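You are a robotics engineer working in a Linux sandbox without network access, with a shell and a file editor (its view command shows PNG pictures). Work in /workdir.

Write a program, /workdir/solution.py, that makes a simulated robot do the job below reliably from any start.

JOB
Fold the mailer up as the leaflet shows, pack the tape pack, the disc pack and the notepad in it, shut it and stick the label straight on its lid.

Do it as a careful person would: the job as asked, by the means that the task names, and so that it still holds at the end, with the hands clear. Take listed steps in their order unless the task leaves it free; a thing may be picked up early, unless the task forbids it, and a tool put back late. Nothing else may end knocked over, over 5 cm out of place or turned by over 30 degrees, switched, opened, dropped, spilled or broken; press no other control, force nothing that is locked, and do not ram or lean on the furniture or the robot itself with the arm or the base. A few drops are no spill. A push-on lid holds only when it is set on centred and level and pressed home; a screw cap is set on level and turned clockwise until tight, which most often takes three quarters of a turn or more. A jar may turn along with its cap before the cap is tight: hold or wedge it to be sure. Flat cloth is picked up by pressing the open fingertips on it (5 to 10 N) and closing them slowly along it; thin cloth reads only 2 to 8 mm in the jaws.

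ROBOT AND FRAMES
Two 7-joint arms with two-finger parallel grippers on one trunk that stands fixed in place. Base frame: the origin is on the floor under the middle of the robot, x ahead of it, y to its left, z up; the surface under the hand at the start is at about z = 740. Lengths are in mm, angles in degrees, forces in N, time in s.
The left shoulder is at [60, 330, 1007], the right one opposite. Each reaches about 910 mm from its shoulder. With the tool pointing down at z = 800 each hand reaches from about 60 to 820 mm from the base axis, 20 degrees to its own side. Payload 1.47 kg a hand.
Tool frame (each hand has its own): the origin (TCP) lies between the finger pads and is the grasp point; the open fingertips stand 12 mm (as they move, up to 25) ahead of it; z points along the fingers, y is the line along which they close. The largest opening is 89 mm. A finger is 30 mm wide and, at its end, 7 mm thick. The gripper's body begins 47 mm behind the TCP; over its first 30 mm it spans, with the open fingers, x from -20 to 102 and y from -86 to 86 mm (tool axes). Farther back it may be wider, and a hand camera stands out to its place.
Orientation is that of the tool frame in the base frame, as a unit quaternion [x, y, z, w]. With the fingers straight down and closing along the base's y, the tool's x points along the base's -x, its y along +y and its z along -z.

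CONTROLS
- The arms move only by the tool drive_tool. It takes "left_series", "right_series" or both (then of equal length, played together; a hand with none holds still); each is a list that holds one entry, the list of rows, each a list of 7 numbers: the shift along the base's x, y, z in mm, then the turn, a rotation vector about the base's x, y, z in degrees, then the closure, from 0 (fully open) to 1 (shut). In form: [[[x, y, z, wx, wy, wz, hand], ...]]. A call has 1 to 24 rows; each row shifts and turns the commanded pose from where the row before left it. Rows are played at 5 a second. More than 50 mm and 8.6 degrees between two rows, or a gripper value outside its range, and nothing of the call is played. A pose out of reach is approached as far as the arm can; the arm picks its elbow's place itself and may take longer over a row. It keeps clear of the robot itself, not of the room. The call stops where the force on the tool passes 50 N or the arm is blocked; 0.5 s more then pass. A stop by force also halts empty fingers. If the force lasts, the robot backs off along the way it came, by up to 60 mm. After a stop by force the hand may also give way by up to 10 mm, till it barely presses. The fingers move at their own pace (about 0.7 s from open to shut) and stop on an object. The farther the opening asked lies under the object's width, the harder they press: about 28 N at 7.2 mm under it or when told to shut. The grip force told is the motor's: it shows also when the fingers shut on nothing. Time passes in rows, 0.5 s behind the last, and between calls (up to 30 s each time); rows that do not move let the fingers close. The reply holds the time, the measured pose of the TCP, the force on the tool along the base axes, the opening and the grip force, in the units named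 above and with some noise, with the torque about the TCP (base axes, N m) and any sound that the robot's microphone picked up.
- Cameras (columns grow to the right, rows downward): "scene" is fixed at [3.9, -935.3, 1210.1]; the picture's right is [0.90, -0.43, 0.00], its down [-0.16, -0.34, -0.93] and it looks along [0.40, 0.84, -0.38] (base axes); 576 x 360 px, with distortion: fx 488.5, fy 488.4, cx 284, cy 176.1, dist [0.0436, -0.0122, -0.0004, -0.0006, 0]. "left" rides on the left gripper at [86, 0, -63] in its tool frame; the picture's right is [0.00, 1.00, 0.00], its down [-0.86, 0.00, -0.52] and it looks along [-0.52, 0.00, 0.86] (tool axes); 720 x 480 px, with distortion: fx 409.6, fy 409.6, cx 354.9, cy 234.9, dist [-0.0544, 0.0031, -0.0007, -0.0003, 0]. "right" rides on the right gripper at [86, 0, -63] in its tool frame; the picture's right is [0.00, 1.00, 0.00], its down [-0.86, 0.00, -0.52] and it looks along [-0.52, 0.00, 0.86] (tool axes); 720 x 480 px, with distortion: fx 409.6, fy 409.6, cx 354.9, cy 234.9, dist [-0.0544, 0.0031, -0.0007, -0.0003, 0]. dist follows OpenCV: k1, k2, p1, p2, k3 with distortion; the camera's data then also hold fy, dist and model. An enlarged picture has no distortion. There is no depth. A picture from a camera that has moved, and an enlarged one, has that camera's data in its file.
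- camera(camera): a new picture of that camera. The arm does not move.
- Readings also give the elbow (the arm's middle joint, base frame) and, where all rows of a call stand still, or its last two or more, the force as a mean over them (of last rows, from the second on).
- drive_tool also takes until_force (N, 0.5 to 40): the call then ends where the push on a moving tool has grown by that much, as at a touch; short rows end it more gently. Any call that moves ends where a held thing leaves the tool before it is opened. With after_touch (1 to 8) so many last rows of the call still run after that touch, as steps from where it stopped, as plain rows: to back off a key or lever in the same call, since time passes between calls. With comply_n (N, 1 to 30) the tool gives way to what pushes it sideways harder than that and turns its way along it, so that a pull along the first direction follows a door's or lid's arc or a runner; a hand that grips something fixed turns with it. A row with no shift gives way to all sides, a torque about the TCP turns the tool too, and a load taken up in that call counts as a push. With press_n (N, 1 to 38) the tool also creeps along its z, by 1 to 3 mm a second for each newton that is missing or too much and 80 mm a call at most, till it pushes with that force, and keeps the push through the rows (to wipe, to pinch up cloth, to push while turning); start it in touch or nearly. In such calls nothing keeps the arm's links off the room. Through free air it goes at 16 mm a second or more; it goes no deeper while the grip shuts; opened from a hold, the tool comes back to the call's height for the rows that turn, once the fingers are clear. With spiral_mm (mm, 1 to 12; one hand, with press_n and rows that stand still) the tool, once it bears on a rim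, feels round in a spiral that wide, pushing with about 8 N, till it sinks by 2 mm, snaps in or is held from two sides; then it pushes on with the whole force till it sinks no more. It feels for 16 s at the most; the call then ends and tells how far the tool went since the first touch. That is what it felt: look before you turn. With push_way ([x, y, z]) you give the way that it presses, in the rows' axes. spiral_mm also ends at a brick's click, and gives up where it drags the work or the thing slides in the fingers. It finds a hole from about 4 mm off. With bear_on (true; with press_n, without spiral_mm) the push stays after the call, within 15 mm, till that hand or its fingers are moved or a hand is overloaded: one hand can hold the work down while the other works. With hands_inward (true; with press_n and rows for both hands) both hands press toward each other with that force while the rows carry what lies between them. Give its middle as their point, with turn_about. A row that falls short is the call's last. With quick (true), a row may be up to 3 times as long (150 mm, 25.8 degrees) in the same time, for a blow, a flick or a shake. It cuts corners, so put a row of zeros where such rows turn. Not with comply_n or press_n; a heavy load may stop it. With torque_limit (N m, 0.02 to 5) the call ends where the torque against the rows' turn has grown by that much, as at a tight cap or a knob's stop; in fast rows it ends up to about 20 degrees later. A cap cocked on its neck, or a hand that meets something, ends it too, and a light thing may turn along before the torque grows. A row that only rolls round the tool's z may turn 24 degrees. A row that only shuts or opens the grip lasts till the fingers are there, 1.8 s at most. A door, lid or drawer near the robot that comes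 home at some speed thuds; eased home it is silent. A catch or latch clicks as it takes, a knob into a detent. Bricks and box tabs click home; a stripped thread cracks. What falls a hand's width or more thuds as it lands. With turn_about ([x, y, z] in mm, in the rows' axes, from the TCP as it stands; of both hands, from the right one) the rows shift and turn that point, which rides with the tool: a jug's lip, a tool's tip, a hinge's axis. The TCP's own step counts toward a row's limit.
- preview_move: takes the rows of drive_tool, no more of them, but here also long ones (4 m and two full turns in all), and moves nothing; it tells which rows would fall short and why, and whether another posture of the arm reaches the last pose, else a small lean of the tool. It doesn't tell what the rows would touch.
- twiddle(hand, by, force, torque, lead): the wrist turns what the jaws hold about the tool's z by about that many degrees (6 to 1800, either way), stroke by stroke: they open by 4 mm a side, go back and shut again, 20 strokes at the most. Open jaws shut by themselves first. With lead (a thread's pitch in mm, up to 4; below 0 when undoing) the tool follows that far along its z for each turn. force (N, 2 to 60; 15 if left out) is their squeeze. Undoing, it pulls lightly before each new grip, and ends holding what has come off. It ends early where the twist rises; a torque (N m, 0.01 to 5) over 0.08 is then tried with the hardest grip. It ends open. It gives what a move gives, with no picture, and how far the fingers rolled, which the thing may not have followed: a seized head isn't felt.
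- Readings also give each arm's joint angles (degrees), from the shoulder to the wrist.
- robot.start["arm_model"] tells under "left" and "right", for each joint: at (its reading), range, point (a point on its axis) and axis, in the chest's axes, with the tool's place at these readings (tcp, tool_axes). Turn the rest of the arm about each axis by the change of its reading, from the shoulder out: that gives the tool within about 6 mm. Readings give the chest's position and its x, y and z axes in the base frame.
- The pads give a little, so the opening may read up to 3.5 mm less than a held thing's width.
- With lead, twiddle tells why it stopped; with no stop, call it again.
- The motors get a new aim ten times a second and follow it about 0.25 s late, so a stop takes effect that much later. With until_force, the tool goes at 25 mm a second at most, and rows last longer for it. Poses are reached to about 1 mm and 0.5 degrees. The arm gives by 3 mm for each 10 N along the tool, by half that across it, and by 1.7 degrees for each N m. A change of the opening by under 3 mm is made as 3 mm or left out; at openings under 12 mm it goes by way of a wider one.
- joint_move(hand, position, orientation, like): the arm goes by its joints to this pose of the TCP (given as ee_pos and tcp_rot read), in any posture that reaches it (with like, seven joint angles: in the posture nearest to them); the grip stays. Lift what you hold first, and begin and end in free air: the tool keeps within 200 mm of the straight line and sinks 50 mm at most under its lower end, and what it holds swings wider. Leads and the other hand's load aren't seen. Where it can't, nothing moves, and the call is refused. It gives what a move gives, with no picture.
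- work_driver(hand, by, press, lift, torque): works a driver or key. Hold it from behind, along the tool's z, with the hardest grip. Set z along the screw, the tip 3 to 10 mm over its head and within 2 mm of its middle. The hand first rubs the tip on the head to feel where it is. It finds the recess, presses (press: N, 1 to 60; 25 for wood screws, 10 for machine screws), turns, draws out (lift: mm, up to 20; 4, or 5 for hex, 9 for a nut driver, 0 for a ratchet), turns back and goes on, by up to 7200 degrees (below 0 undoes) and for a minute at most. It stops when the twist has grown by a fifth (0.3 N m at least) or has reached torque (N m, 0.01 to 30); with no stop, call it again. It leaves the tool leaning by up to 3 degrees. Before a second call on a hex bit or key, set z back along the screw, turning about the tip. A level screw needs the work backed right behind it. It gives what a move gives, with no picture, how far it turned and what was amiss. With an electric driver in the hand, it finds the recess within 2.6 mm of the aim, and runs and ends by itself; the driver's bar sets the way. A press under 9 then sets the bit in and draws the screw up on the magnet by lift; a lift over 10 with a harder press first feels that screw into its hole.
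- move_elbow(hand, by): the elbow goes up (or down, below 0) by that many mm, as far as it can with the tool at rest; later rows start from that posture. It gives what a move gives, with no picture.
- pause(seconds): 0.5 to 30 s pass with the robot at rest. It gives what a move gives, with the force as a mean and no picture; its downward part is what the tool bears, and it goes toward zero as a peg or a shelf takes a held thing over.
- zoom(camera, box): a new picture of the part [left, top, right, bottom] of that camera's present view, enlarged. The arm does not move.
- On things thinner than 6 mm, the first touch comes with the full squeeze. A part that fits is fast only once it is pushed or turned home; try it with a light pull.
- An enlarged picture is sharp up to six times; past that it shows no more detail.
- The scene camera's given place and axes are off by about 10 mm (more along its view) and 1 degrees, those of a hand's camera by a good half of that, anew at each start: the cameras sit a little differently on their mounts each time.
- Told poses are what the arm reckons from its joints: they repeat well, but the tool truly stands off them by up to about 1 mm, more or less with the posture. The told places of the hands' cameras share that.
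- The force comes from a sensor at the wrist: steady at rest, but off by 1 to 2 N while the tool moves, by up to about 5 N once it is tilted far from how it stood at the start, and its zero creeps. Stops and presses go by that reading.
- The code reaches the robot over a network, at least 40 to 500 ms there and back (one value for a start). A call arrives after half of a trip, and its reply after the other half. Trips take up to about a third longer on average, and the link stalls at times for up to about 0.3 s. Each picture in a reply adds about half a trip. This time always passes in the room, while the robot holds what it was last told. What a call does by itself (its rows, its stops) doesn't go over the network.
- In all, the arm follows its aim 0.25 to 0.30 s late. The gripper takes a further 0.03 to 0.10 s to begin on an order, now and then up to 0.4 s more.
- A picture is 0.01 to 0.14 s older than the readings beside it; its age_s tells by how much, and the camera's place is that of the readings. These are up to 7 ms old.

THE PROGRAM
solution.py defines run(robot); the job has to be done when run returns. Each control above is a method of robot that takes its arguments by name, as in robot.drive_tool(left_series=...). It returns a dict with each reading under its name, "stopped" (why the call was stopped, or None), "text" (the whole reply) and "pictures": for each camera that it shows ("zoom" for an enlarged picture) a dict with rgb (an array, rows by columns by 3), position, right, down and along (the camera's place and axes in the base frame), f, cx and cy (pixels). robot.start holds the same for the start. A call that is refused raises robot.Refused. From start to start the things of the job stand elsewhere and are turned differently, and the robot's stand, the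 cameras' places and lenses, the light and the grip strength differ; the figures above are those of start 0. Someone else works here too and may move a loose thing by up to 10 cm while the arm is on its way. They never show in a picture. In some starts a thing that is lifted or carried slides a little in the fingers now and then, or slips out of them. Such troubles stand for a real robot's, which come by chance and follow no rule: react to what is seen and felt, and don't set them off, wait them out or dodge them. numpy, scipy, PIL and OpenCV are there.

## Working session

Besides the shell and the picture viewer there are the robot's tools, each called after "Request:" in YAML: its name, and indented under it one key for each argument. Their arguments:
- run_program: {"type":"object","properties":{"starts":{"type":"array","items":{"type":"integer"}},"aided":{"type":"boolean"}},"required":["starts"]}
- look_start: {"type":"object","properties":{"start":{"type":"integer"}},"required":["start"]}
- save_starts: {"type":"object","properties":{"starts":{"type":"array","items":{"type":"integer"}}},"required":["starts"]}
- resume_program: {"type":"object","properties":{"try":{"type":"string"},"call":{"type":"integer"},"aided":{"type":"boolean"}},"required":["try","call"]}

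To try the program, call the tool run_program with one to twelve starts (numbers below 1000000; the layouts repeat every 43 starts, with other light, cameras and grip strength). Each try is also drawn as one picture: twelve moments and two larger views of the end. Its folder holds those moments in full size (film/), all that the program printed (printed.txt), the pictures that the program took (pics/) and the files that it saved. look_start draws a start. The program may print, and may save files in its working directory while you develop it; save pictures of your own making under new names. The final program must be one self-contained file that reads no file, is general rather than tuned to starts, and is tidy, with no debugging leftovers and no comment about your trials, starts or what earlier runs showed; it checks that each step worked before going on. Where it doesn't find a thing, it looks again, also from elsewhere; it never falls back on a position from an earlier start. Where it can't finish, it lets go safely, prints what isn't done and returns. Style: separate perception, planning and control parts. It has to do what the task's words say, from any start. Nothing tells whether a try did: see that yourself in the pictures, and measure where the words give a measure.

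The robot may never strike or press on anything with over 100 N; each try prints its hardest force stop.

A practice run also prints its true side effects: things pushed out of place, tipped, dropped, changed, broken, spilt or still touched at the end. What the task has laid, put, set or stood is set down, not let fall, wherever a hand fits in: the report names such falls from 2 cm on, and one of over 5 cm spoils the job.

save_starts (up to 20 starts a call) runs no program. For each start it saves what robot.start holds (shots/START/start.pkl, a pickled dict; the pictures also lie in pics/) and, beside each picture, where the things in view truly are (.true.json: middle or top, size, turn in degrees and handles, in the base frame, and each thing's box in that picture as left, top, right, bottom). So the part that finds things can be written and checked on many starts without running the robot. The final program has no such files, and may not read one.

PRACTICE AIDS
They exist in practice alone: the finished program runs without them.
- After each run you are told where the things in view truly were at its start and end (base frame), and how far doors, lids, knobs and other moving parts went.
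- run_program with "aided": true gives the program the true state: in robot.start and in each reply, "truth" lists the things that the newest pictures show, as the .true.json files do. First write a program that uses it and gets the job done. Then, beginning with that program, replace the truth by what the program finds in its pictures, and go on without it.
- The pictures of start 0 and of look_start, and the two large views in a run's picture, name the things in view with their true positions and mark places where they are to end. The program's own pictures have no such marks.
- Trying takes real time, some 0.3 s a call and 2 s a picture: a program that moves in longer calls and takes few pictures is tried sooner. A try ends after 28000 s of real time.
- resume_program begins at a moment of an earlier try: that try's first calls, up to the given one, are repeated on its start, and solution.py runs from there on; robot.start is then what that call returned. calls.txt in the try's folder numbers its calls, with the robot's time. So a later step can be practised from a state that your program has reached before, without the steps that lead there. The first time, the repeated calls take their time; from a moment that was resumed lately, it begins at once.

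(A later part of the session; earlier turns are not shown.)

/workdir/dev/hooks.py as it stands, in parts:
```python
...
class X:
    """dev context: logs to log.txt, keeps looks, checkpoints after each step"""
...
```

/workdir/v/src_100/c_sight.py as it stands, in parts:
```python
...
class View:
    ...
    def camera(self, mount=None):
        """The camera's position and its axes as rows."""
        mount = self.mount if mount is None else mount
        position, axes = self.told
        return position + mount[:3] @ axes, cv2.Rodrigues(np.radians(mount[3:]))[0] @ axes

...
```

```bash
cd /workdir; cat dev/exp_tab.py; cat dev/hooks.py; cat dev/exp.py
```

```text
def run(robot):
    print([l for l in robot.start['text'].split('\n') if l.startswith(('heard','stop','left_ee','left_wrist','left_grip'))])
    x=X(robot); a=x.arms
    def show(tag):
        r=a.call('camera',camera='scene'); a.call('camera',camera='right'); T=x.d.T
        print(tag,a.clicks,[(n,T.get('mailer '+n,{}).get('now')) for n in('left wall top','left inner wall','left outer wall','front wall','back wall','left front ear','left back ear')],a.measured(LEFT).tip,a.force(LEFT),T['mailer']['centre'] if 'mailer' in T else '')
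    a.aim[LEFT]=a.aim[LEFT].but(opening=9); a.aim[LEFT]=a.measured(LEFT)
    show('pressed')
    a.jaws(LEFT,26); a.shift(LEFT,0,0,24,speed=50); show('lifted')
    a.shift(LEFT,0,0,-15,speed=30); a.jaws(LEFT,0); show('squeezed')
    a.press(LEFT,[a.aim[LEFT].but(opening=9)]*14,(0,0,-1),34); show('pressed again')
    a.jaws(LEFT,26); a.shift(LEFT,0,0,26,speed=50); show('lifted')
import sys,traceback; sys.path.insert(0,'/workdir/dev')
from drv import *
KINDS={k.__name__:k for k in (Pose,Frame,Mailer,Site)}
def plain(o):
    if type(o).__name__ in KINDS: return ('#',type(o).__name__,plain(vars(o)))
    return {k:plain(v) for k,v in o.items()} if isinstance(o,dict) else o
def unplain(o):
    if isinstance(o,tuple) and len(o)==3 and isinstance(o[0],str) and o[0]=='#':
        r=object.__new__(KINDS[o[1]]); r.__dict__.update(unplain(o[2])); return r
    return {k:unplain(v) for k,v in o.items()} if isinstance(o,dict) else o
I=lambda v:','.join('%.0f'%(c+1e-3) for c in v).replace('-0','0')
TN={'front':'front wall','back':'back wall','lid':'lid','flap':'tuck flap','left wing':'left lid wing','right wing':'right lid wing'}
class X:
    """dev context: logs to log.txt, keeps looks, checkpoints after each step"""
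    def __init__(s,robot,resume=None,truth=False):
        s.d=Dev(robot); s.log=open('log.txt','w',buffering=1); s.d.log=s.log; s.arms=a=Arms(s.d); s.eyes=e=Eyes(a); s.site=None; s.last={}; s.ms=''; s.next=0; s.use_truth=truth
        s.cam={k:v for k,v in robot.start['pictures']['scene'].items() if k!='rgb'} if 'scene' in robot.start.get('pictures',{}) else None
        if resume:
            st=pickle.load(open(glob.glob(f'/workdir/runs/{resume[0]}*/ck_{resume[1]}.pkl')[0],'rb')); T=st.pop('T'); st=unplain(st)
            s.d.n=st['n']; s.d.T={**T,**s.d.T}; a.aim=st['aim']; a.bearing=st['bearing']; e.mounts,e.mailer,e.places=st['mounts'],st['mailer'],st['places']; s.site=st['site']; s.next=st['next']; s.cam=st['cam']
        call,view,fit,spot=a.call,e.view,e.fit_mailer,e.spot
        def who():
            fr=sys._getframe(2)
            while fr.f_locals.get('self') in(a,e) or fr.f_code.co_name in('hold_down','hover','traced','kept','fitted','spotted','<listcomp>','<genexpr>'): fr=fr.f_back
            return fr.f_code.co_name[:12]
        def traced(control,**k):
            r=call(control,**k)
            if control in('drive_tool','joint_move','pause','move_elbow'): s.st(who()+{'joint_move':'*','move_elbow':'^'}.get(control,''),[h for h in SIDE if h+'_series' in k or k.get('hand')==h])
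            return r
        def kept(hand,pose=None):
            if pose: a.travel(hand,pose)
            p=a.call('camera',camera=hand)['pictures'][hand]
            pickle.dump(dict(pic=p,hand=hand,tag=who(),T=s.d.T,seen=s.d.seen,mounts=e.mounts,mailer=plain(e.mailer),reading={k:v for k,v in a.reading.items() if k not in('pictures','truth')}),open('look_%03d_%s.pkl'%(s.d.n,who()),'wb'))
            return View(p,hand,e.mounts[hand],a.width(hand))
        def fitted(v,free=(),*r,**k):
            m=fit(v,free,*r,**k); T=s.d.T; t=s.true_frame()
            if t:
                s.say(s.d.n,'SEE',who(),'ag %.2f'%m.agreement,'err',m.frame.local(t.origin)[:2],'%.1f'%wrap(t.heading-m.frame.heading),'moved',I(e.mailer.frame.local(m.frame.origin)[:2]),*['%s %.0f/%.0f'%(n,m.folds[n],T.get('mailer '+TN[n],{}).get('now',-99)) for n in free if n in TN])
                if s.use_truth: m=Mailer(t,{**e.mailer.folds,**{n:T['mailer '+TN[n]]['now'] for n in free if 'mailer '+TN[n] in T}},1)
            else: s.say(s.d.n,'SEE',who(),'ag %.2f'%m.agreement,'moved',I(e.mailer.frame.local(m.frame.origin)[:2]),*['%s %.0f'%(n,m.folds[n]) for n in free])
            return m
        def spotted(v,thing,*r):
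            p=spot(v,thing,*r); t=s.d.T.get(thing.name)
            s.say(s.d.n,'SPOT',who(),thing.name,p and ((p.origin[:2]-t['centre'][:2],'%.1f'%wrap(p.heading-t['yaw'])) if t else (I(e.mailer.frame.local(p.origin)),'%.1f'%wrap(p.heading-e.mailer.frame.heading))))
            return p
        def confirmed(v,thing,*r):
            p=conf(v,thing,*r); s.say(s.d.n,'CONF',thing.name,p and ('%.2f'%confirm_thing(v,thing,p)[0],e.places[thing.name].local(p.origin))); return p
        conf=e.confirm; gl=e.glimpse
        def glimpsed(v,thing,f,*r):
            p=gl(v,thing,f,*r); s.say(s.d.n,'GLIMPSE',p and (f.local(p.origin)[:2],'%.1f'%wrap(p.heading-f.heading))); return p
        e.glimpse=glimpsed
        global find_drooping
        fd=find_drooping
        def drooping(v,f,*r):
            p=fd(v,f,*r); s.say(s.d.n,'GLIMPSE droop',p and (f.local(p.origin)[:2],'%.1f'%wrap(p.heading-f.heading))); return p
        find_drooping=drooping
        lg=a.let_go
        def letgo(h): s.say(s.d.n,'RETRY',h,sys.exc_info()[1]); lg(h)
        a.let_go=letgo
        a.call,e.view,e.fit_mailer,e.spot,e.confirm=traced,kept,fitted,spotted,confirmed
    def say(s,*t): print(*t,file=s.log)
    @property
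    def M(s): return s.eyes.mailer.frame if s.eyes.mailer else Frame((0,0,740),0)
    def ck(s,tag):
        e=s.eyes; pickle.dump(dict(T=s.d.T,**plain(dict(n=s.d.n,aim=s.arms.aim,bearing=s.arms.bearing,mounts=e.mounts,mailer=e.mailer,places=e.places,site=s.site,next=s.next,cam=s.cam))),open(f'ck_{tag}.pkl','wb')); s.say('CK',tag,s.d.n,'t',s.arms.reading['time'],'box',I(s.M.origin[:2]),'%.0f'%s.M.heading)
    def true_frame(s):
        m=s.d.T.get('mailer'); return m and Frame((m['centre'][0],m['centre'][1],740),m['yaw']+90)
    def st(s,tag='',hands=(LEFT,RIGHT)):
        a=s.arms; M=s.M; m=s.d.T.get('mailer'); new=[]
        hs=' '.join(f"{h[0].upper()}({I(M.local(a.measured(h).tip))})F({I(about_z(-M.heading).apply(a.force(h)))})w{a.width(h):.1f}g{a.reading[h+'_grasp_force']:.0f} E({I(a.reading[h+'_elbow'])})J({I(a.reading[h+'_joint angles'])})" for h in hands)
        ms=f"M({I(M.local(m['centre']))}) {m['yaw']+90-M.heading:.0f} t{m['tilt']}" if m else ''
        an=dict(re.split('[=?]',t) for t in angles(s.d).split())
        for k in {**s.last,**an}:
            v=float(an.get(k,0))
            if abs(v-s.last.get(k,0))>=2: new.append('%s=%.0f'%(k,v)); s.last[k]=v
        if ms==s.ms: ms=''
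        else: s.ms=ms
        s.say(f"{s.d.n} {tag} {hs} {' '.join(new)} {ms}")
    def snap(s,tag='',size=260,at=(0,0,60)):
        c=s.cam; v=s.M.point(at)-c['position']; z=v@c['along']; u=c['cx']+c['f']*(v@c['right'])/z; w=c['cy']+c['f']*(v@c['down'])/z; r=min(size*c['f']/z,287)
        u=np.clip(u,r,576-r); w=np.clip(w,r*.625,360-r*.625)
        s.save(s.arms.call('zoom',camera='scene',box=[int(u-r),int(w-r*.625),int(u+r),int(w+r*.625)])['pictures']['zoom']['rgb'],tag)
    def hand(s,h,tag=''): s.save(s.arms.call('camera',camera=h)['pictures'][h]['rgb'],tag)
    def save(s,im,tag):
        im=cv2.resize(np.ascontiguousarray(im[...,::-1]),(576,360),interpolation=cv2.INTER_AREA); cv2.putText(im,f'{s.d.n} {tag}',(4,18),0,.6,(0,255,255),2)
        s.d.k+=1; cv2.imwrite('dbg_%02d.png'%s.d.k,im)
    def go(s,last=99):
        try:
            if not s.site: s.site=take_stock(s.arms,s.eyes); s.say('mounts',s.eyes.mounts,'ag',s.eyes.mailer.agreement); s.ck('0')
            for k,step in list(enumerate(sum(job(s.arms,s.eyes,s.site),())))[s.next:last]:
                s.say('==',step.__name__); step(); s.next=k+1; s.ck(str(k+1))
            print('DONE',s.next); return True
        except Exception as err:
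            tb=traceback.extract_tb(err.__traceback__); print('FAILED',s.d.n,type(err).__name__,err,[f.name for f in tb][1:]); s.say('FAILED',err,traceback.format_exc() if not isinstance(err,Failure) else ''); s.snap('fail',200)
def run(robot): X(robot).go()
```

```bash
cd /workdir; python3 - <<'E'
import cv2, numpy as np
fs=['film/08_120s.png','film/09_138s.png','film/10_175s.png','film/11_184s.png','pics/078_left.png','pics/094_left.png']
ims=[cv2.resize(cv2.imread('runs/100_start519/'+f),(640,400)) for f in fs]
cv2.imwrite('v/m.png',np.vstack([np.hstack(ims[i:i+2]) for i in (0,2,4)]))
E
```

```text
(no output)
```

View /workdir/v/m.png

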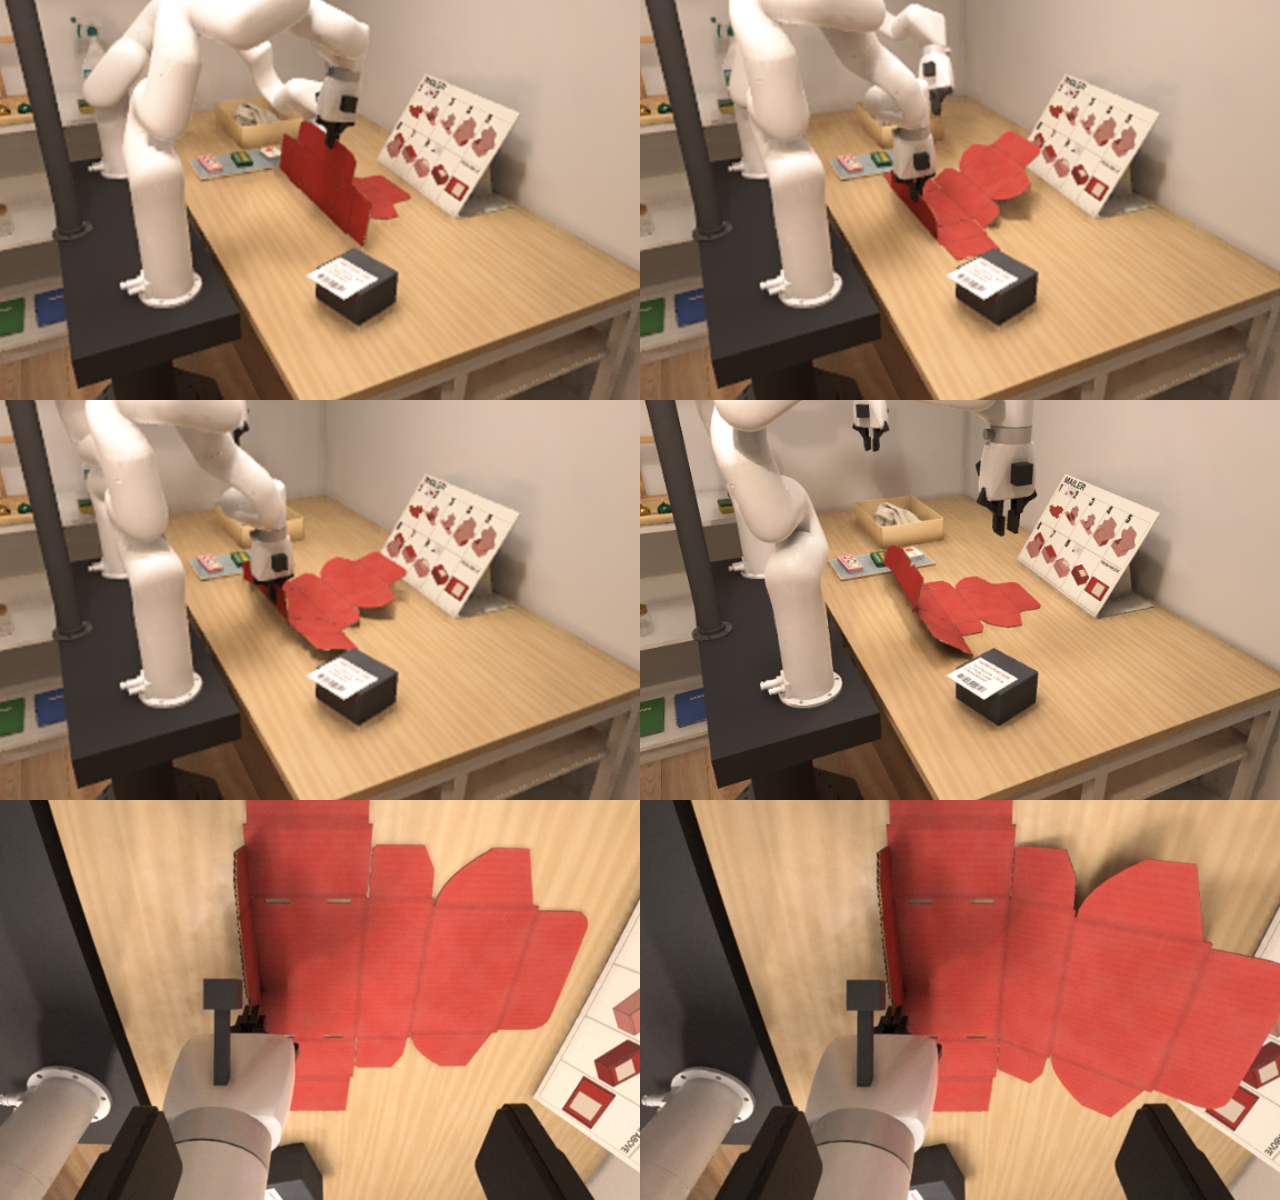

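```bash
cd /workdir; cat src/d_control.py
```

```text
# ---------------------------------------------------------------- control: the arms

class Arms:
    """Moves the two hands through poses and keeps track of what they were last told."""

    ROW_TIME = 0.2
    ROWS_A_CALL = 24
    UNLOADED = 2.5
    GIVE = 0.6
    HAND_LEVEL = (-28, 55, -52, 125, 65, 128, -97)
    CLEAR = TABLE + 310

    def __init__(self, robot):
        self.robot = robot
        self.reading = robot.start
        self.bearing = {}
        self.unplayed = {}
        self.clicks = 0
        self.aim = {hand: Pose((0, 0, 0), 180, opening=OPEN) for hand in SIDE}
        for hand in SIDE:
            self.aim[hand] = self.measured(hand)

    def call(self, control, **arguments):
        reply = getattr(self.robot, control)(**arguments)
        if "left_ee_pos" in reply:
            self.reading = reply
        self.clicks += sum(line.count("click") for line in reply["text"].splitlines() if "heard" in line)
        return reply

    def measured(self, hand):
        aim = self.aim[hand]
        return Pose.of_tool(np.array(self.reading[hand + "_ee_pos"]),
                            Rotation.from_quat(self.reading[hand + "_tcp_rot"]), aim.opening, aim.heading)

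    def force(self, hand):
        return np.array(self.reading[hand + "_wrist_force"])

    def width(self, hand):
        return self.reading[hand + "_grip_width"]

    def holds(self, hand):
        """Whether something keeps the fingers from shutting as far as they were told."""
        return self.width(hand) > self.aim[hand].opening + 1.2

    def rows(self, paths, speed):
        """The poses that each hand passes through, row by row."""
        now = {hand: self.aim[hand] for hand in paths}
        series = {hand: [] for hand in paths}
        for index in range(max(map(len, paths.values()))):
            goal = {hand: path[min(index, len(path) - 1)] for hand, path in paths.items()}
            count = 1
            for hand in paths:
                a, b = now[hand], goal[hand]
                turn = abs(b.heading - a.heading) + np.linalg.norm(b.lean - a.lean)
                length = np.linalg.norm(b.tip - a.tip) / (speed * self.ROW_TIME)
                count = max(count, length, turn / 8, abs(b.opening - a.opening) / 25)
            count = int(np.ceil(count - 1e-6))
            for hand in paths:
                series[hand] += [now[hand].towards(goal[hand], (k + 1) / count) for k in range(count)]
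            now = goal
        return series

    @staticmethod
    def row(before, after):
        turn = (after.rotation * before.rotation.inv()).as_rotvec(degrees=True)
        closure = np.clip(1 - after.opening / OPEN, 0, 1)
        return [float(value) for value in (*(after.tcp - before.tcp), *turn, closure)]

    def drive(self, paths, speed=180, **options):
        """Play one path for each given hand. Returns why it was stopped, or None."""
        for hand in paths:
            if np.linalg.norm(self.force(hand)) < self.UNLOADED:
                self.aim[hand] = self.measured(hand)
        series = self.rows(paths, speed)
        for first in range(0, len(next(iter(series.values()))), self.ROWS_A_CALL):
            arguments = {}
            for hand, poses in series.items():
                poses = [self.aim[hand]] + poses[first:first + self.ROWS_A_CALL]
                arguments[hand + "_series"] = [[self.row(a, b) for a, b in zip(poses, poses[1:])]]
                self.aim[hand] = poses[-1]
            reply = self.call("drive_tool", **arguments, **options)
            stopped = reply["stopped"]
            if not stopped and "out of reach" in reply["text"]:
                if any(self.measured(hand).apart(self.aim[hand]) > 8 for hand in series):
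                    stopped = "out of reach"
            if stopped or options:
                for hand in series:
                    self.aim[hand] = self.measured(hand)
            if stopped:
                row = re.search(r"in row (\d+)", stopped)
                played = first + int(row.group(1)) - 1 if row else first
                self.unplayed = {hand: poses[min(played, len(poses) - 1):] for hand, poses in series.items()}
                return stopped
        return None

    def move(self, hand, *poses, speed=180):
        self.move_both({hand: poses}, speed)

    def move_both(self, paths, speed=180):
        """Play the paths to their ends. Card that springs off the pads stops a call, but does no harm."""
        stopped = self.drive(paths, speed)
        for _ in range(4):
            if not stopped or "left the tool" not in stopped:
                break
            stopped = self.drive(self.unplayed, speed)
        if stopped:
            raise Failure("a move was " + stopped)

    def swing(self, hand, pose, rough=None):
        """Go to a pose in free air by the joints, into a posture far from their ends. Returns whether it could."""
        rough = elbow_up(hand, pose) if rough is None else rough
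        angles = posture(self.robot.start["arm_model"][hand], hand, pose, rough)
        try:
            self.call("joint_move", hand=hand, position=pose.tcp.tolist(), orientation=pose.rotation.as_quat().tolist(),
                      like=angles.tolist())
        except self.robot.Refused:
            return False
        self.aim[hand] = pose.but(opening=self.aim[hand].opening)
        self.aim[hand] = self.measured(hand)
        return True

    def travel(self, hand, pose):
        """Go to a pose high over everything. Going by the joints undoes the twist that the arm gathers as it works."""
        if self.aim[hand].tip[2] < self.CLEAR - 5:
            self.move(hand, raised(hand, self.aim[hand], self.CLEAR), speed=230)
        high = raised(hand, pose, self.CLEAR)
        if not self.swing(hand, high):
            self.move(hand, high, speed=230)
        if high is not pose or self.aim[hand].opening != pose.opening:
            self.move(hand, pose, speed=230)

    def park(self, hand):
        turn = np.clip(SIDE[hand] * (self.aim[hand].heading - 180), 45, 225)
        aside = Frame((450, SIDE[hand] * 420, self.CLEAR), 0)
        self.travel(hand, aside.pose(hand, (0, 0, 0), turn, opening=self.aim[hand].opening))

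    def raise_elbow(self, hand):
        self.call("move_elbow", hand=hand, by=200)

    def shift(self, hand, *shift, speed=180):
        self.move(hand, self.aim[hand].shifted(*shift), speed=speed)

    def wait(self, seconds):
        self.call("pause", seconds=seconds)

    def jaws(self, hand, opening):
        """Open or shut the fingers with the wrist at rest. Returns the width that they came to."""
        aim = self.aim[hand]
        after = Pose.of_tool(aim.tcp, aim.rotation, opening, aim.heading)
        self.call("drive_tool", **{hand + "_series": [[self.row(after, after)]]})
        self.aim[hand] = after
        return self.width(hand)

    def touch(self, hand, shift, force=2.0, speed=12):
        """Go along a shift until something is felt. Returns whether it was."""
        return self.drive({hand: [self.aim[hand].shifted(shift)]}, speed, until_force=force) is not None

    def press(self, hand, poses, way, force, speed=20, **options):
        """Go through poses while pushing along way."""
        way = [float(value) for value in np.asarray(way) / np.linalg.norm(way)]
        return self.drive({hand: poses}, speed, press_n=force, push_way=way, **options)

    def bear(self, hand, force, way):
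        """Push, and keep pushing until this hand is moved again."""
        self.press(hand, [self.aim[hand]] * 4, way, force, bear_on=True)
        self.bearing[hand] = np.asarray(way) / np.linalg.norm(way) * force * self.GIVE - (0, 0, 20)

    def ease_off(self, hand):
        """End a push by going back the way it came and up, so that the hand drags nothing along."""
        self.drive({hand: [self.aim[hand].shifted(-self.bearing.pop(hand))]}, 50)

    def set_down(self, hand):
        """Lower whatever the hand may carry until it rests on something, and open."""
        if self.holds(hand):
            self.touch(hand, (0, 0, TABLE - self.aim[hand].tip[2]), 3, 25)
        self.jaws(hand, min(self.width(hand) + 20, OPEN))

    def let_go(self, hand):
        """End whatever the hand is doing, and take it out of the way."""
        if hand in self.bearing:
            self.ease_off(hand)
        self.set_down(hand)
        if self.aim[hand].tip[2] < self.CLEAR - 5:
            self.drive({hand: [self.aim[hand].backed(80)]}, 60)
        self.park(hand)
```

```bash
cd /workdir; cat > dev/exp_look.py <<'E'
def run(robot):
    print([l for l in robot.start['text'].split('\n') if l.startswith(('heard','stop','left_ee','left_wrist','left_grip','right_ee','right_wrist','right_grip','right_torque','right_tcp'))])
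    print(robot.start.get('stopped'))
    x=X(robot.__class__ and robot) if False else None
    r=robot.camera(camera='scene')
    for t in r['truth']:
        if t['name'].startswith('mailer'):
            print(t['name'],{k:v for k,v in t.items() if k in('centre','middle','yaw','tilt','now','turn')})
    z=robot.zoom(camera='scene',box=[130,80,390,250])['pictures']['zoom']['rgb']
    cv2.imwrite('dbg_01.png',np.ascontiguousarray(z[...,::-1]))
E
cat dev/build.py; sed -n 1,60p dev/drv.py; cat runs/100_start519/calls.txt | sed -n 70,92p
```

```text
import sys,glob
# usage: build.py final | build.py dev/exp.py
src=''.join(open(f).read() for f in sorted(glob.glob('/workdir/src/*.py')))
if sys.argv[1]!='final': src+='\n\n'+open('/workdir/dev/hooks.py').read()+'\n'+open(sys.argv[1]).read()
compile(src,'solution.py','exec')
open('/workdir/solution.py','w').write(src)
"""development driver: truth, checkpoints, debug pictures"""
import glob, pickle, os, numpy as np, cv2
np.set_printoptions(precision=1,suppress=True,linewidth=220)
class Dev:
    def __init__(s,robot,offset=0):
        s.r=robot; s.start=robot.start; s.Refused=robot.Refused; s.n=offset; s.T={}; s.seen=set(); s.note(robot.start); s.k=0
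    def note(s,r):
        if r.get('truth'):
            s.seen={t['name'] for t in r['truth']}
            for t in r['truth']: s.T[t['name']]=t
    def __getattr__(s,name):
        def f(**k):
            try: r=getattr(s.r,name)(**k)
            except s.Refused as err: print('   >>',s.n,'REFUSED',name,str(err)[:200],file=s.log); raise
            s.n+=1; s.note(r)
            if 'left_ee_pos' in r:
                with open('rec.pkl','ab') as fh: pickle.dump((s.n,name,k,{a:b for a,b in r.items() if a not in('pictures','truth')}),fh)
            if name in('drive_tool','joint_move','pause','move_elbow'):
                extra=[l for l in r['text'].split('\n') if not l.startswith(('time','left_','right_','chest','left joints','right joints')) and 'as much as was asked' not in l and not l.startswith('stops so far')]
                if extra: print('   >>',s.n,' | '.join(extra)[:260],file=s.log)
            return r
        return f
SHORT={'front wall':'F','back wall':'B','lid':'Lid','tuck flap':'T'}
def angles(d):
    o=[]
    for n,t in sorted(d.T.items()):
        if 'now' in t and abs(t['now'])>.9:
            m=n[7:]; o.append(SHORT.get(m) or m[0]+''.join(w[0] for w in m.split()[1:]).upper())
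            o[-1]+=('=' if n in d.seen else '?')+'%.0f'%t['now']
    return ' '.join(o)
70 126.2 s drive_tool
71 129.5 s drive_tool
72 131.0 s drive_tool
73 133.5 s joint_move
74 135.0 s drive_tool
75 135.2 s camera
76 138.2 s drive_tool
77 139.8 s drive_tool
78 142.9 s drive_tool
79 155.5 s pause
80 158.6 s drive_tool
81 162.5 s drive_tool
82 165.3 s drive_tool
83 167.2 s drive_tool
84 168.4 s drive_tool
85 170.7 s drive_tool
86 172.2 s drive_tool
87 174.5 s joint_move
88 177.0 s drive_tool
89 178.1 s drive_tool
90 180.2 s drive_tool
91 181.9 s drive_tool
92 184.3 s joint_move
```

```bash
cd /workdir; cat > dev/exp_look.py <<'E'
def run(robot):
    print([l for l in robot.start['text'].split('\n') if not l.startswith(('time','chest','left_joint','right_joint','left_elbow','right_elbow','left_tcp','left_torque'))])
    r=robot.camera(camera='scene')
    for t in r['truth']:
        if t['name'].startswith('mailer'):
            print(t['name'],{k:v for k,v in t.items() if k in('centre','yaw','tilt','now')})
    z=robot.zoom(camera='scene',box=[130,80,390,250])['pictures']['zoom']['rgb']
    cv2.imwrite('dbg_01.png',np.ascontiguousarray(z[...,::-1]))
E
python3 dev/build.py dev/exp_look.py
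```

```text
(no output)
```

Request:
resume_program:
  try: "100_start519"
  call: 79
  aided: true

```text
start 519: the program ran to its end; ended at 156 s after 2 calls; force stops 0; side effects: parcel front is still touched; parcel flap is still touched; picture: runs/101_start519/film.png
truly, at the start (base frame, mm): mailer middle [389.0, -164.0, 741.0], turned -60.0 degrees; tape pack middle [302.0, 236.0, 756.0], turned -88.0 degrees; mailer inside top [393.0, -162.0, 743.0], turned -60.0 degrees; disc pack middle [402.0, 235.0, 756.0], turned -95.0 degrees; notepad middle [502.0, 234.0, 756.0], turned -86.0 degrees; label middle [345.0, -534.0, 815.0], turned -73.0 degrees; mailer right outer wall middle [459.0, -285.0, 741.0], turned to 0.0 degrees (shut 90.0, open 0.0); mailer right wall top middle [479.0, -319.0, 741.0], turned to 0.0 degrees (shut 90.0, open 0.0); mailer right front ear middle [369.0, -322.0, 741.0], turned to -0.0 degrees (shut 90.0, open 0.0); mailer right inner wall middle [499.0, -353.0, 741.0], turned to 0.0 degrees (shut 90.0, open 0.0); mailer right back ear middle [537.0, -226.0, 741.0], turned to 0.0 degrees (shut 90.0, open 0.0); mailer front wall middle [305.0, -212.0, 741.0], turned to 0.0 degrees (shut 90.0, open 0.0); mailer back wall middle [474.0, -115.0, 741.0], turned to -0.0 degrees (shut 90.0, open 0.0); mailer right lid wing middle [617.0, -170.0, 741.0], turned to 0.0 degrees (shut 90.0, open 0.0); goods board middle [402.0, 235.0, 744.0], turned -91.0 degrees; label feeder middle [381.0, -523.0, 777.0], turned -73.0 degrees
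truly, at the end (base frame, mm): mailer middle [432.0, -109.0, 741.0], turned -89.0 degrees; tape pack middle [302.0, 236.0, 756.0], turned -88.0 degrees; mailer inside top [436.0, -109.0, 743.0], turned -89.0 degrees; disc pack middle [402.0, 235.0, 756.0], turned -95.0 degrees; notepad middle [502.0, 234.0, 756.0], turned -86.0 degrees; label middle [345.0, -534.0, 815.0], turned -73.0 degrees; mailer front wall middle [402.0, -109.0, 759.0], turned to 150.8 degrees (shut 90.0, open 0.0); mailer back wall middle [524.0, -108.0, 762.0], turned to 33.7 degrees (shut 90.0, open 0.0); mailer right front ear middle [395.0, -231.0, 774.0], turned to -38.4 degrees (shut 90.0, open 0.0); mailer right outer wall middle [434.0, -249.0, 742.0], turned to 0.0 degrees (shut 90.0, open 0.0); mailer right back ear middle [525.0, -235.0, 761.0], turned to 0.1 degrees (shut 90.0, open 0.0); mailer right wall top middle [435.0, -289.0, 742.0], turned to 0.0 degrees (shut 90.0, open 0.0); mailer left front ear middle [391.0, 12.0, 774.0], turned to -38.4 degrees (shut 90.0, open 0.0); mailer left outer wall middle [430.0, 31.0, 742.0], turned to 0.0 degrees (shut 90.0, open 0.0); mailer lid middle [605.0, -106.0, 815.0], turned to -0.6 degrees (shut 90.0, open 0.0); mailer left back ear middle [521.0, 20.0, 761.0], turned to 0.1 degrees (shut 90.0, open 0.0)
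truly, parts that move: mailer right outer wall turns from 90 (shut) to 0 (open) degrees: 0 at the start, 0 to 0.2 on the way, 0 at the end; mailer right wall top turns from 90 (shut) to 0 (open) degrees: 0 at the start, 0 to 0 on the way, 0 at the end; mailer right front ear turns from 90 (shut) to 0 (open) degrees: -0 at the start, -38.4 to -0 on the way, -38.4 at the end; mailer right inner wall turns from 90 (shut) to 0 (open) degrees: 0 at the start, 0 to 0 on the way, 0 at the end; mailer right back ear turns from 90 (shut) to 0 (open) degrees: 0 at the start, 0 to 0.1 on the way, 0.1 at the end; mailer front wall turns from 90 (shut) to 0 (open) degrees: 0 at the start, 0 to 150.8 on the way, 150.8 at the end; mailer back wall turns from 90 (shut) to 0 (open) degrees: -0 at the start, -0 to 98.8 on the way, 33.7 at the end; mailer right lid wing turns from 90 (shut) to 0 (open) degrees: 0 at the start, 0 to 0 on the way, 0 at the end
['left_ee_pos: [552.0, 147.2, 931.1]', 'left_wrist_force: [0.2, 0.2, 0.1]', 'left_mean force: [0.18, 0.08, -0.02]', 'left_grip_width: 0.0', 'left_grasp_force: 20.3', 'right_ee_pos: [432.9, -137.0, 776.1]', 'right_tcp_rot: [0.602, 0.61, -0.365, -0.363]', 'right_wrist_force: [2.5, -0.6, 7.4]', 'right_mean force: [2.43, -0.4, 10.12]', 'right_torque: [-0.05, -0.65, -0.13]', 'right_grip_width: 3.2', 'right_grasp_force: 25.4']
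mailer {'centre': [432.0, -109.0, 741.0], 'yaw': -89.0, 'tilt': 0}
mailer inside {'yaw': -89.0}
mailer front wall {'centre': [402.0, -109.0, 759.0], 'now': 150.8}
mailer back wall {'centre': [524.0, -108.0, 762.0], 'now': 33.7}
mailer right front ear {'centre': [395.0, -231.0, 774.0], 'now': -38.3}
mailer right outer wall {'centre': [434.0, -249.0, 742.0], 'now': 0.0}
mailer right back ear {'centre': [525.0, -235.0, 761.0], 'now': 0.1}
mailer right wall top {'centre': [435.0, -289.0, 742.0], 'now': 0.0}
mailer left front ear {'centre': [391.0, 12.0, 774.0], 'now': -38.3}
mailer left outer wall {'centre': [430.0, 31.0, 742.0], 'now': 0.0}
mailer lid {'centre': [605.0, -106.0, 815.0], 'now': -0.6}
mailer left back ear {'centre': [521.0, 20.0, 761.0], 'now': 0.1}
```

Request:
resume_program:
  try: "100_start519"
  call: 80
  aided: true

```text
start 519: the program ran to its end; ended at 159 s after 2 calls; force stops 0; side effects: parcel front is still touched; picture: runs/102_start519/film.png
truly, at the start (base frame, mm): mailer middle [389.0, -164.0, 741.0], turned -60.0 degrees; tape pack middle [302.0, 236.0, 756.0], turned -88.0 degrees; mailer inside top [393.0, -162.0, 743.0], turned -60.0 degrees; disc pack middle [402.0, 235.0, 756.0], turned -95.0 degrees; notepad middle [502.0, 234.0, 756.0], turned -86.0 degrees; label middle [345.0, -534.0, 815.0], turned -73.0 degrees; mailer right outer wall middle [459.0, -285.0, 741.0], turned to 0.0 degrees (shut 90.0, open 0.0); mailer right wall top middle [479.0, -319.0, 741.0], turned to 0.0 degrees (shut 90.0, open 0.0); mailer right front ear middle [369.0, -322.0, 741.0], turned to -0.0 degrees (shut 90.0, open 0.0); mailer right inner wall middle [499.0, -353.0, 741.0], turned to 0.0 degrees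 (shut 90.0, open 0.0); mailer right back ear middle [537.0, -226.0, 741.0], turned to 0.0 degrees (shut 90.0, open 0.0); mailer front wall middle [305.0, -212.0, 741.0], turned to 0.0 degrees (shut 90.0, open 0.0); mailer back wall middle [474.0, -115.0, 741.0], turned to -0.0 degrees (shut 90.0, open 0.0); mailer right lid wing middle [617.0, -170.0, 741.0], turned to 0.0 degrees (shut 90.0, open 0.0); goods board middle [402.0, 235.0, 744.0], turned -91.0 degrees; label feeder middle [381.0, -523.0, 777.0], turned -73.0 degrees
truly, at the end (base frame, mm): mailer middle [429.0, -108.0, 742.0], turned -90.0 degrees; tape pack middle [302.0, 236.0, 756.0], turned -88.0 degrees; mailer inside top [433.0, -108.0, 743.0], turned -90.0 degrees; disc pack middle [402.0, 235.0, 756.0], turned -95.0 degrees; notepad middle [502.0, 234.0, 756.0], turned -86.0 degrees; label middle [345.0, -534.0, 815.0], turned -73.0 degrees; mailer front wall middle [367.0, -108.0, 778.0], turned to 88.5 degrees (shut 90.0, open 0.0); mailer right front ear middle [359.0, -235.0, 777.0], turned to -18.9 degrees (shut 90.0, open 0.0); mailer right outer wall middle [430.0, -248.0, 742.0], turned to 0.0 degrees (shut 90.0, open 0.0); mailer left front ear middle [357.0, 18.0, 776.0], turned to -18.9 degrees (shut 90.0, open 0.0); mailer back wall middle [521.0, -107.0, 762.0], turned to 34.2 degrees (shut 90.0, open 0.0); mailer right wall top middle [431.0, -288.0, 742.0], turned to 0.0 degrees (shut 90.0, open 0.0); mailer left lid wing middle [600.0, 13.0, 816.0], turned to 0.2 degrees (shut 90.0, open 0.0); mailer right back ear middle [521.0, -235.0, 762.0], turned to 0.1 degrees (shut 90.0, open 0.0); mailer left outer wall middle [428.0, 32.0, 742.0], turned to 0.2 degrees (shut 90.0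, open 0.0); mailer right inner wall middle [431.0, -327.0, 742.0], turned to -0.0 degrees (shut 90.0, open 0.0)
truly, parts that move: mailer right outer wall turns from 90 (shut) to 0 (open) degrees: 0 at the start, 0 to 0 on the way, 0 at the end; mailer right wall top turns from 90 (shut) to 0 (open) degrees: 0 at the start, 0 to 0 on the way, 0 at the end; mailer right front ear turns from 90 (shut) to 0 (open) degrees: -0 at the start, -38.2 to -0 on the way, -18.9 at the end; mailer right inner wall turns from 90 (shut) to 0 (open) degrees: 0 at the start, 0 to 0 on the way, -0 at the end; mailer right back ear turns from 90 (shut) to 0 (open) degrees: 0 at the start, 0 to 0.1 on the way, 0.1 at the end; mailer front wall turns from 90 (shut) to 0 (open) degrees: 0 at the start, 0 to 150.8 on the way, 88.5 at the end; mailer back wall turns from 90 (shut) to 0 (open) degrees: -0 at the start, -0 to 34.2 on the way, 34.2 at the end; mailer right lid wing turns from 90 (shut) to 0 (open) degrees: 0 at the start, 0 to 0 on the way, 0 at the end
['left_ee_pos: [552.0, 147.1, 931.1]', 'left_wrist_force: [-0.2, 0.3, 0.1]', 'left_grip_width: 0.0', 'left_grasp_force: 20.0', 'right_ee_pos: [365.9, -137.5, 812.9]', 'right_tcp_rot: [0.705, 0.71, 0.011, 0.009]', 'right_wrist_force: [0.4, -0.5, 2.0]', 'right_torque: [0.19, -0.03, -0.09]', 'right_grip_width: 2.8', 'right_grasp_force: 25.2', "right joints allow a turn about the tool's z of: [280.0, -110.0]"]
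mailer {'centre': [429.0, -108.0, 742.0], 'yaw': -90.0, 'tilt': 0}
mailer inside {'yaw': -90.0}
mailer front wall {'centre': [367.0, -108.0, 778.0], 'now': 88.4}
mailer right front ear {'centre': [359.0, -235.0, 777.0], 'now': -18.9}
mailer right outer wall {'centre': [430.0, -248.0, 742.0], 'now': 0.0}
mailer left front ear {'centre': [357.0, 18.0, 776.0], 'now': -18.9}
mailer back wall {'centre': [521.0, -107.0, 762.0], 'now': 34.2}
mailer right wall top {'centre': [431.0, -288.0, 742.0], 'now': 0.0}
mailer left lid wing {'centre': [600.0, 13.0, 816.0], 'now': 0.2}
mailer right back ear {'centre': [521.0, -235.0, 762.0], 'now': 0.1}
mailer left outer wall {'centre': [428.0, 32.0, 742.0], 'now': 0.2}
mailer right inner wall {'centre': [431.0, -327.0, 742.0], 'now': -0.0}
```

Request:
resume_program:
  try: "100_start519"
  call: 82
  aided: true

```text
start 519: the program ran to its end; ended at 166 s after 2 calls; force stops 0; side effects: parcel front is still touched; parcel left dust is still touched; picture: runs/103_start519/film.png
truly, at the start (base frame, mm): mailer middle [389.0, -164.0, 741.0], turned -60.0 degrees; tape pack middle [302.0, 236.0, 756.0], turned -88.0 degrees; mailer inside top [393.0, -162.0, 743.0], turned -60.0 degrees; disc pack middle [402.0, 235.0, 756.0], turned -95.0 degrees; notepad middle [502.0, 234.0, 756.0], turned -86.0 degrees; label middle [345.0, -534.0, 815.0], turned -73.0 degrees; mailer right outer wall middle [459.0, -285.0, 741.0], turned to 0.0 degrees (shut 90.0, open 0.0); mailer right wall top middle [479.0, -319.0, 741.0], turned to 0.0 degrees (shut 90.0, open 0.0); mailer right front ear middle [369.0, -322.0, 741.0], turned to -0.0 degrees (shut 90.0, open 0.0); mailer right inner wall middle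 [499.0, -353.0, 741.0], turned to 0.0 degrees (shut 90.0, open 0.0); mailer right back ear middle [537.0, -226.0, 741.0], turned to 0.0 degrees (shut 90.0, open 0.0); mailer front wall middle [305.0, -212.0, 741.0], turned to 0.0 degrees (shut 90.0, open 0.0); mailer back wall middle [474.0, -115.0, 741.0], turned to -0.0 degrees (shut 90.0, open 0.0); mailer right lid wing middle [617.0, -170.0, 741.0], turned to 0.0 degrees (shut 90.0, open 0.0); goods board middle [402.0, 235.0, 744.0], turned -91.0 degrees; label feeder middle [381.0, -523.0, 777.0], turned -73.0 degrees
truly, at the end (base frame, mm): mailer middle [429.0, -108.0, 742.0], turned -89.0 degrees; tape pack middle [302.0, 236.0, 756.0], turned -88.0 degrees; mailer inside top [433.0, -108.0, 743.0], turned -89.0 degrees; disc pack middle [402.0, 235.0, 756.0], turned -95.0 degrees; notepad middle [502.0, 234.0, 756.0], turned -86.0 degrees; label middle [345.0, -534.0, 815.0], turned -73.0 degrees; mailer left lid wing middle [589.0, 14.0, 830.0], turned to -0.4 degrees (shut 90.0, open 0.0); mailer front wall middle [367.0, -108.0, 778.0], turned to 88.6 degrees (shut 90.0, open 0.0); mailer right front ear middle [359.0, -234.0, 777.0], turned to -18.9 degrees (shut 90.0, open 0.0); mailer left back ear middle [515.0, 21.0, 765.0], turned to 0.1 degrees (shut 90.0, open 0.0); mailer lid middle [590.0, -106.0, 830.0], turned to 0.0 degrees (shut 90.0, open 0.0); mailer right outer wall middle [430.0, -248.0, 742.0], turned to 0.0 degrees (shut 90.0, open 0.0); mailer tuck flap middle [659.0, -105.0, 892.0], turned to 0.0 degrees (shut 90.0, open 0.0); mailer left front ear middle [356.0, 18.0, 776.0], turned to -18.9 degrees (shut 90.0, open 0.0); mailer back wall middle [518.0, -107.0, 766.0], turned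 to 41.7 degrees (shut 90.0, open 0.0); mailer right wall top middle [431.0, -288.0, 742.0], turned to 0.0 degrees (shut 90.0, open 0.0)
truly, parts that move: mailer right outer wall turns from 90 (shut) to 0 (open) degrees: 0 at the start, 0 to 0 on the way, 0 at the end; mailer right wall top turns from 90 (shut) to 0 (open) degrees: 0 at the start, 0 to 0 on the way, 0 at the end; mailer right front ear turns from 90 (shut) to 0 (open) degrees: -0 at the start, -38.2 to -0 on the way, -18.9 at the end; mailer right inner wall turns from 90 (shut) to 0 (open) degrees: 0 at the start, 0 to 0 on the way, -0 at the end; mailer right back ear turns from 90 (shut) to 0 (open) degrees: 0 at the start, 0 to 0.1 on the way, 0.1 at the end; mailer front wall turns from 90 (shut) to 0 (open) degrees: 0 at the start, 0 to 150.8 on the way, 88.6 at the end; mailer back wall turns from 90 (shut) to 0 (open) degrees: -0 at the start, -0 to 41.8 on the way, 41.7 at the end; mailer right lid wing turns from 90 (shut) to 0 (open) degrees: 0 at the start, 0 to 0 on the way, 0 at the end
['left_ee_pos: [600.6, 27.9, 840.4]', 'left_wrist_force: [-0.1, 0.1, -0.1]', 'left_grip_width: 2.8', 'left_grasp_force: 24.8', 'right_ee_pos: [365.8, -137.3, 812.6]', 'right_tcp_rot: [0.703, 0.711, 0.009, 0.008]', 'right_wrist_force: [-0.1, 0.1, 0.7]', 'right_torque: [0.16, 0.03, 0.03]', 'right_grip_width: 2.8', 'right_grasp_force: 25.2', "left joints allow a turn about the tool's z of: [320.0, -70.0]"]
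mailer {'centre': [429.0, -108.0, 742.0], 'yaw': -89.0, 'tilt': 0}
mailer inside {'yaw': -89.0}
mailer left lid wing {'centre': [589.0, 14.0, 830.0], 'now': -0.4}
mailer front wall {'centre': [367.0, -108.0, 778.0], 'now': 88.6}
mailer right front ear {'centre': [359.0, -234.0, 777.0], 'now': -18.9}
mailer left back ear {'centre': [515.0, 21.0, 765.0], 'now': 0.1}
mailer lid {'centre': [590.0, -106.0, 830.0], 'now': -0.1}
mailer right outer wall {'centre': [430.0, -248.0, 742.0], 'now': 0.0}
mailer tuck flap {'centre': [659.0, -105.0, 892.0], 'now': 0.0}
mailer left front ear {'centre': [356.0, 18.0, 776.0], 'now': -18.9}
mailer back wall {'centre': [518.0, -107.0, 766.0], 'now': 41.8}
mailer right wall top {'centre': [431.0, -288.0, 742.0], 'now': 0.0}
```

```bash
cd /workdir; tail -12 solution.py; ls runs | tail -5
```

```text
            print('DONE',s.next); return True
        except Exception as err:
            tb=traceback.extract_tb(err.__traceback__); print('FAILED',s.d.n,type(err).__name__,err,[f.name for f in tb][1:]); s.say('FAILED',err,traceback.format_exc() if not isinstance(err,Failure) else ''); s.snap('fail',200)

def run(robot):
    print([l for l in robot.start['text'].split('\n') if not l.startswith(('time','chest','left_joint','right_joint','left_elbow','right_elbow','left_tcp','left_torque'))])
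    r=robot.camera(camera='scene')
    for t in r['truth']:
        if t['name'].startswith('mailer'):
            print(t['name'],{k:v for k,v in t.items() if k in('centre','yaw','tilt','now')})
    z=robot.zoom(camera='scene',box=[130,80,390,250])['pictures']['zoom']['rgb']
    cv2.imwrite('dbg_01.png',np.ascontiguousarray(z[...,::-1]))
100_start522
100_start523
101_start519
102_start519
103_start519
```

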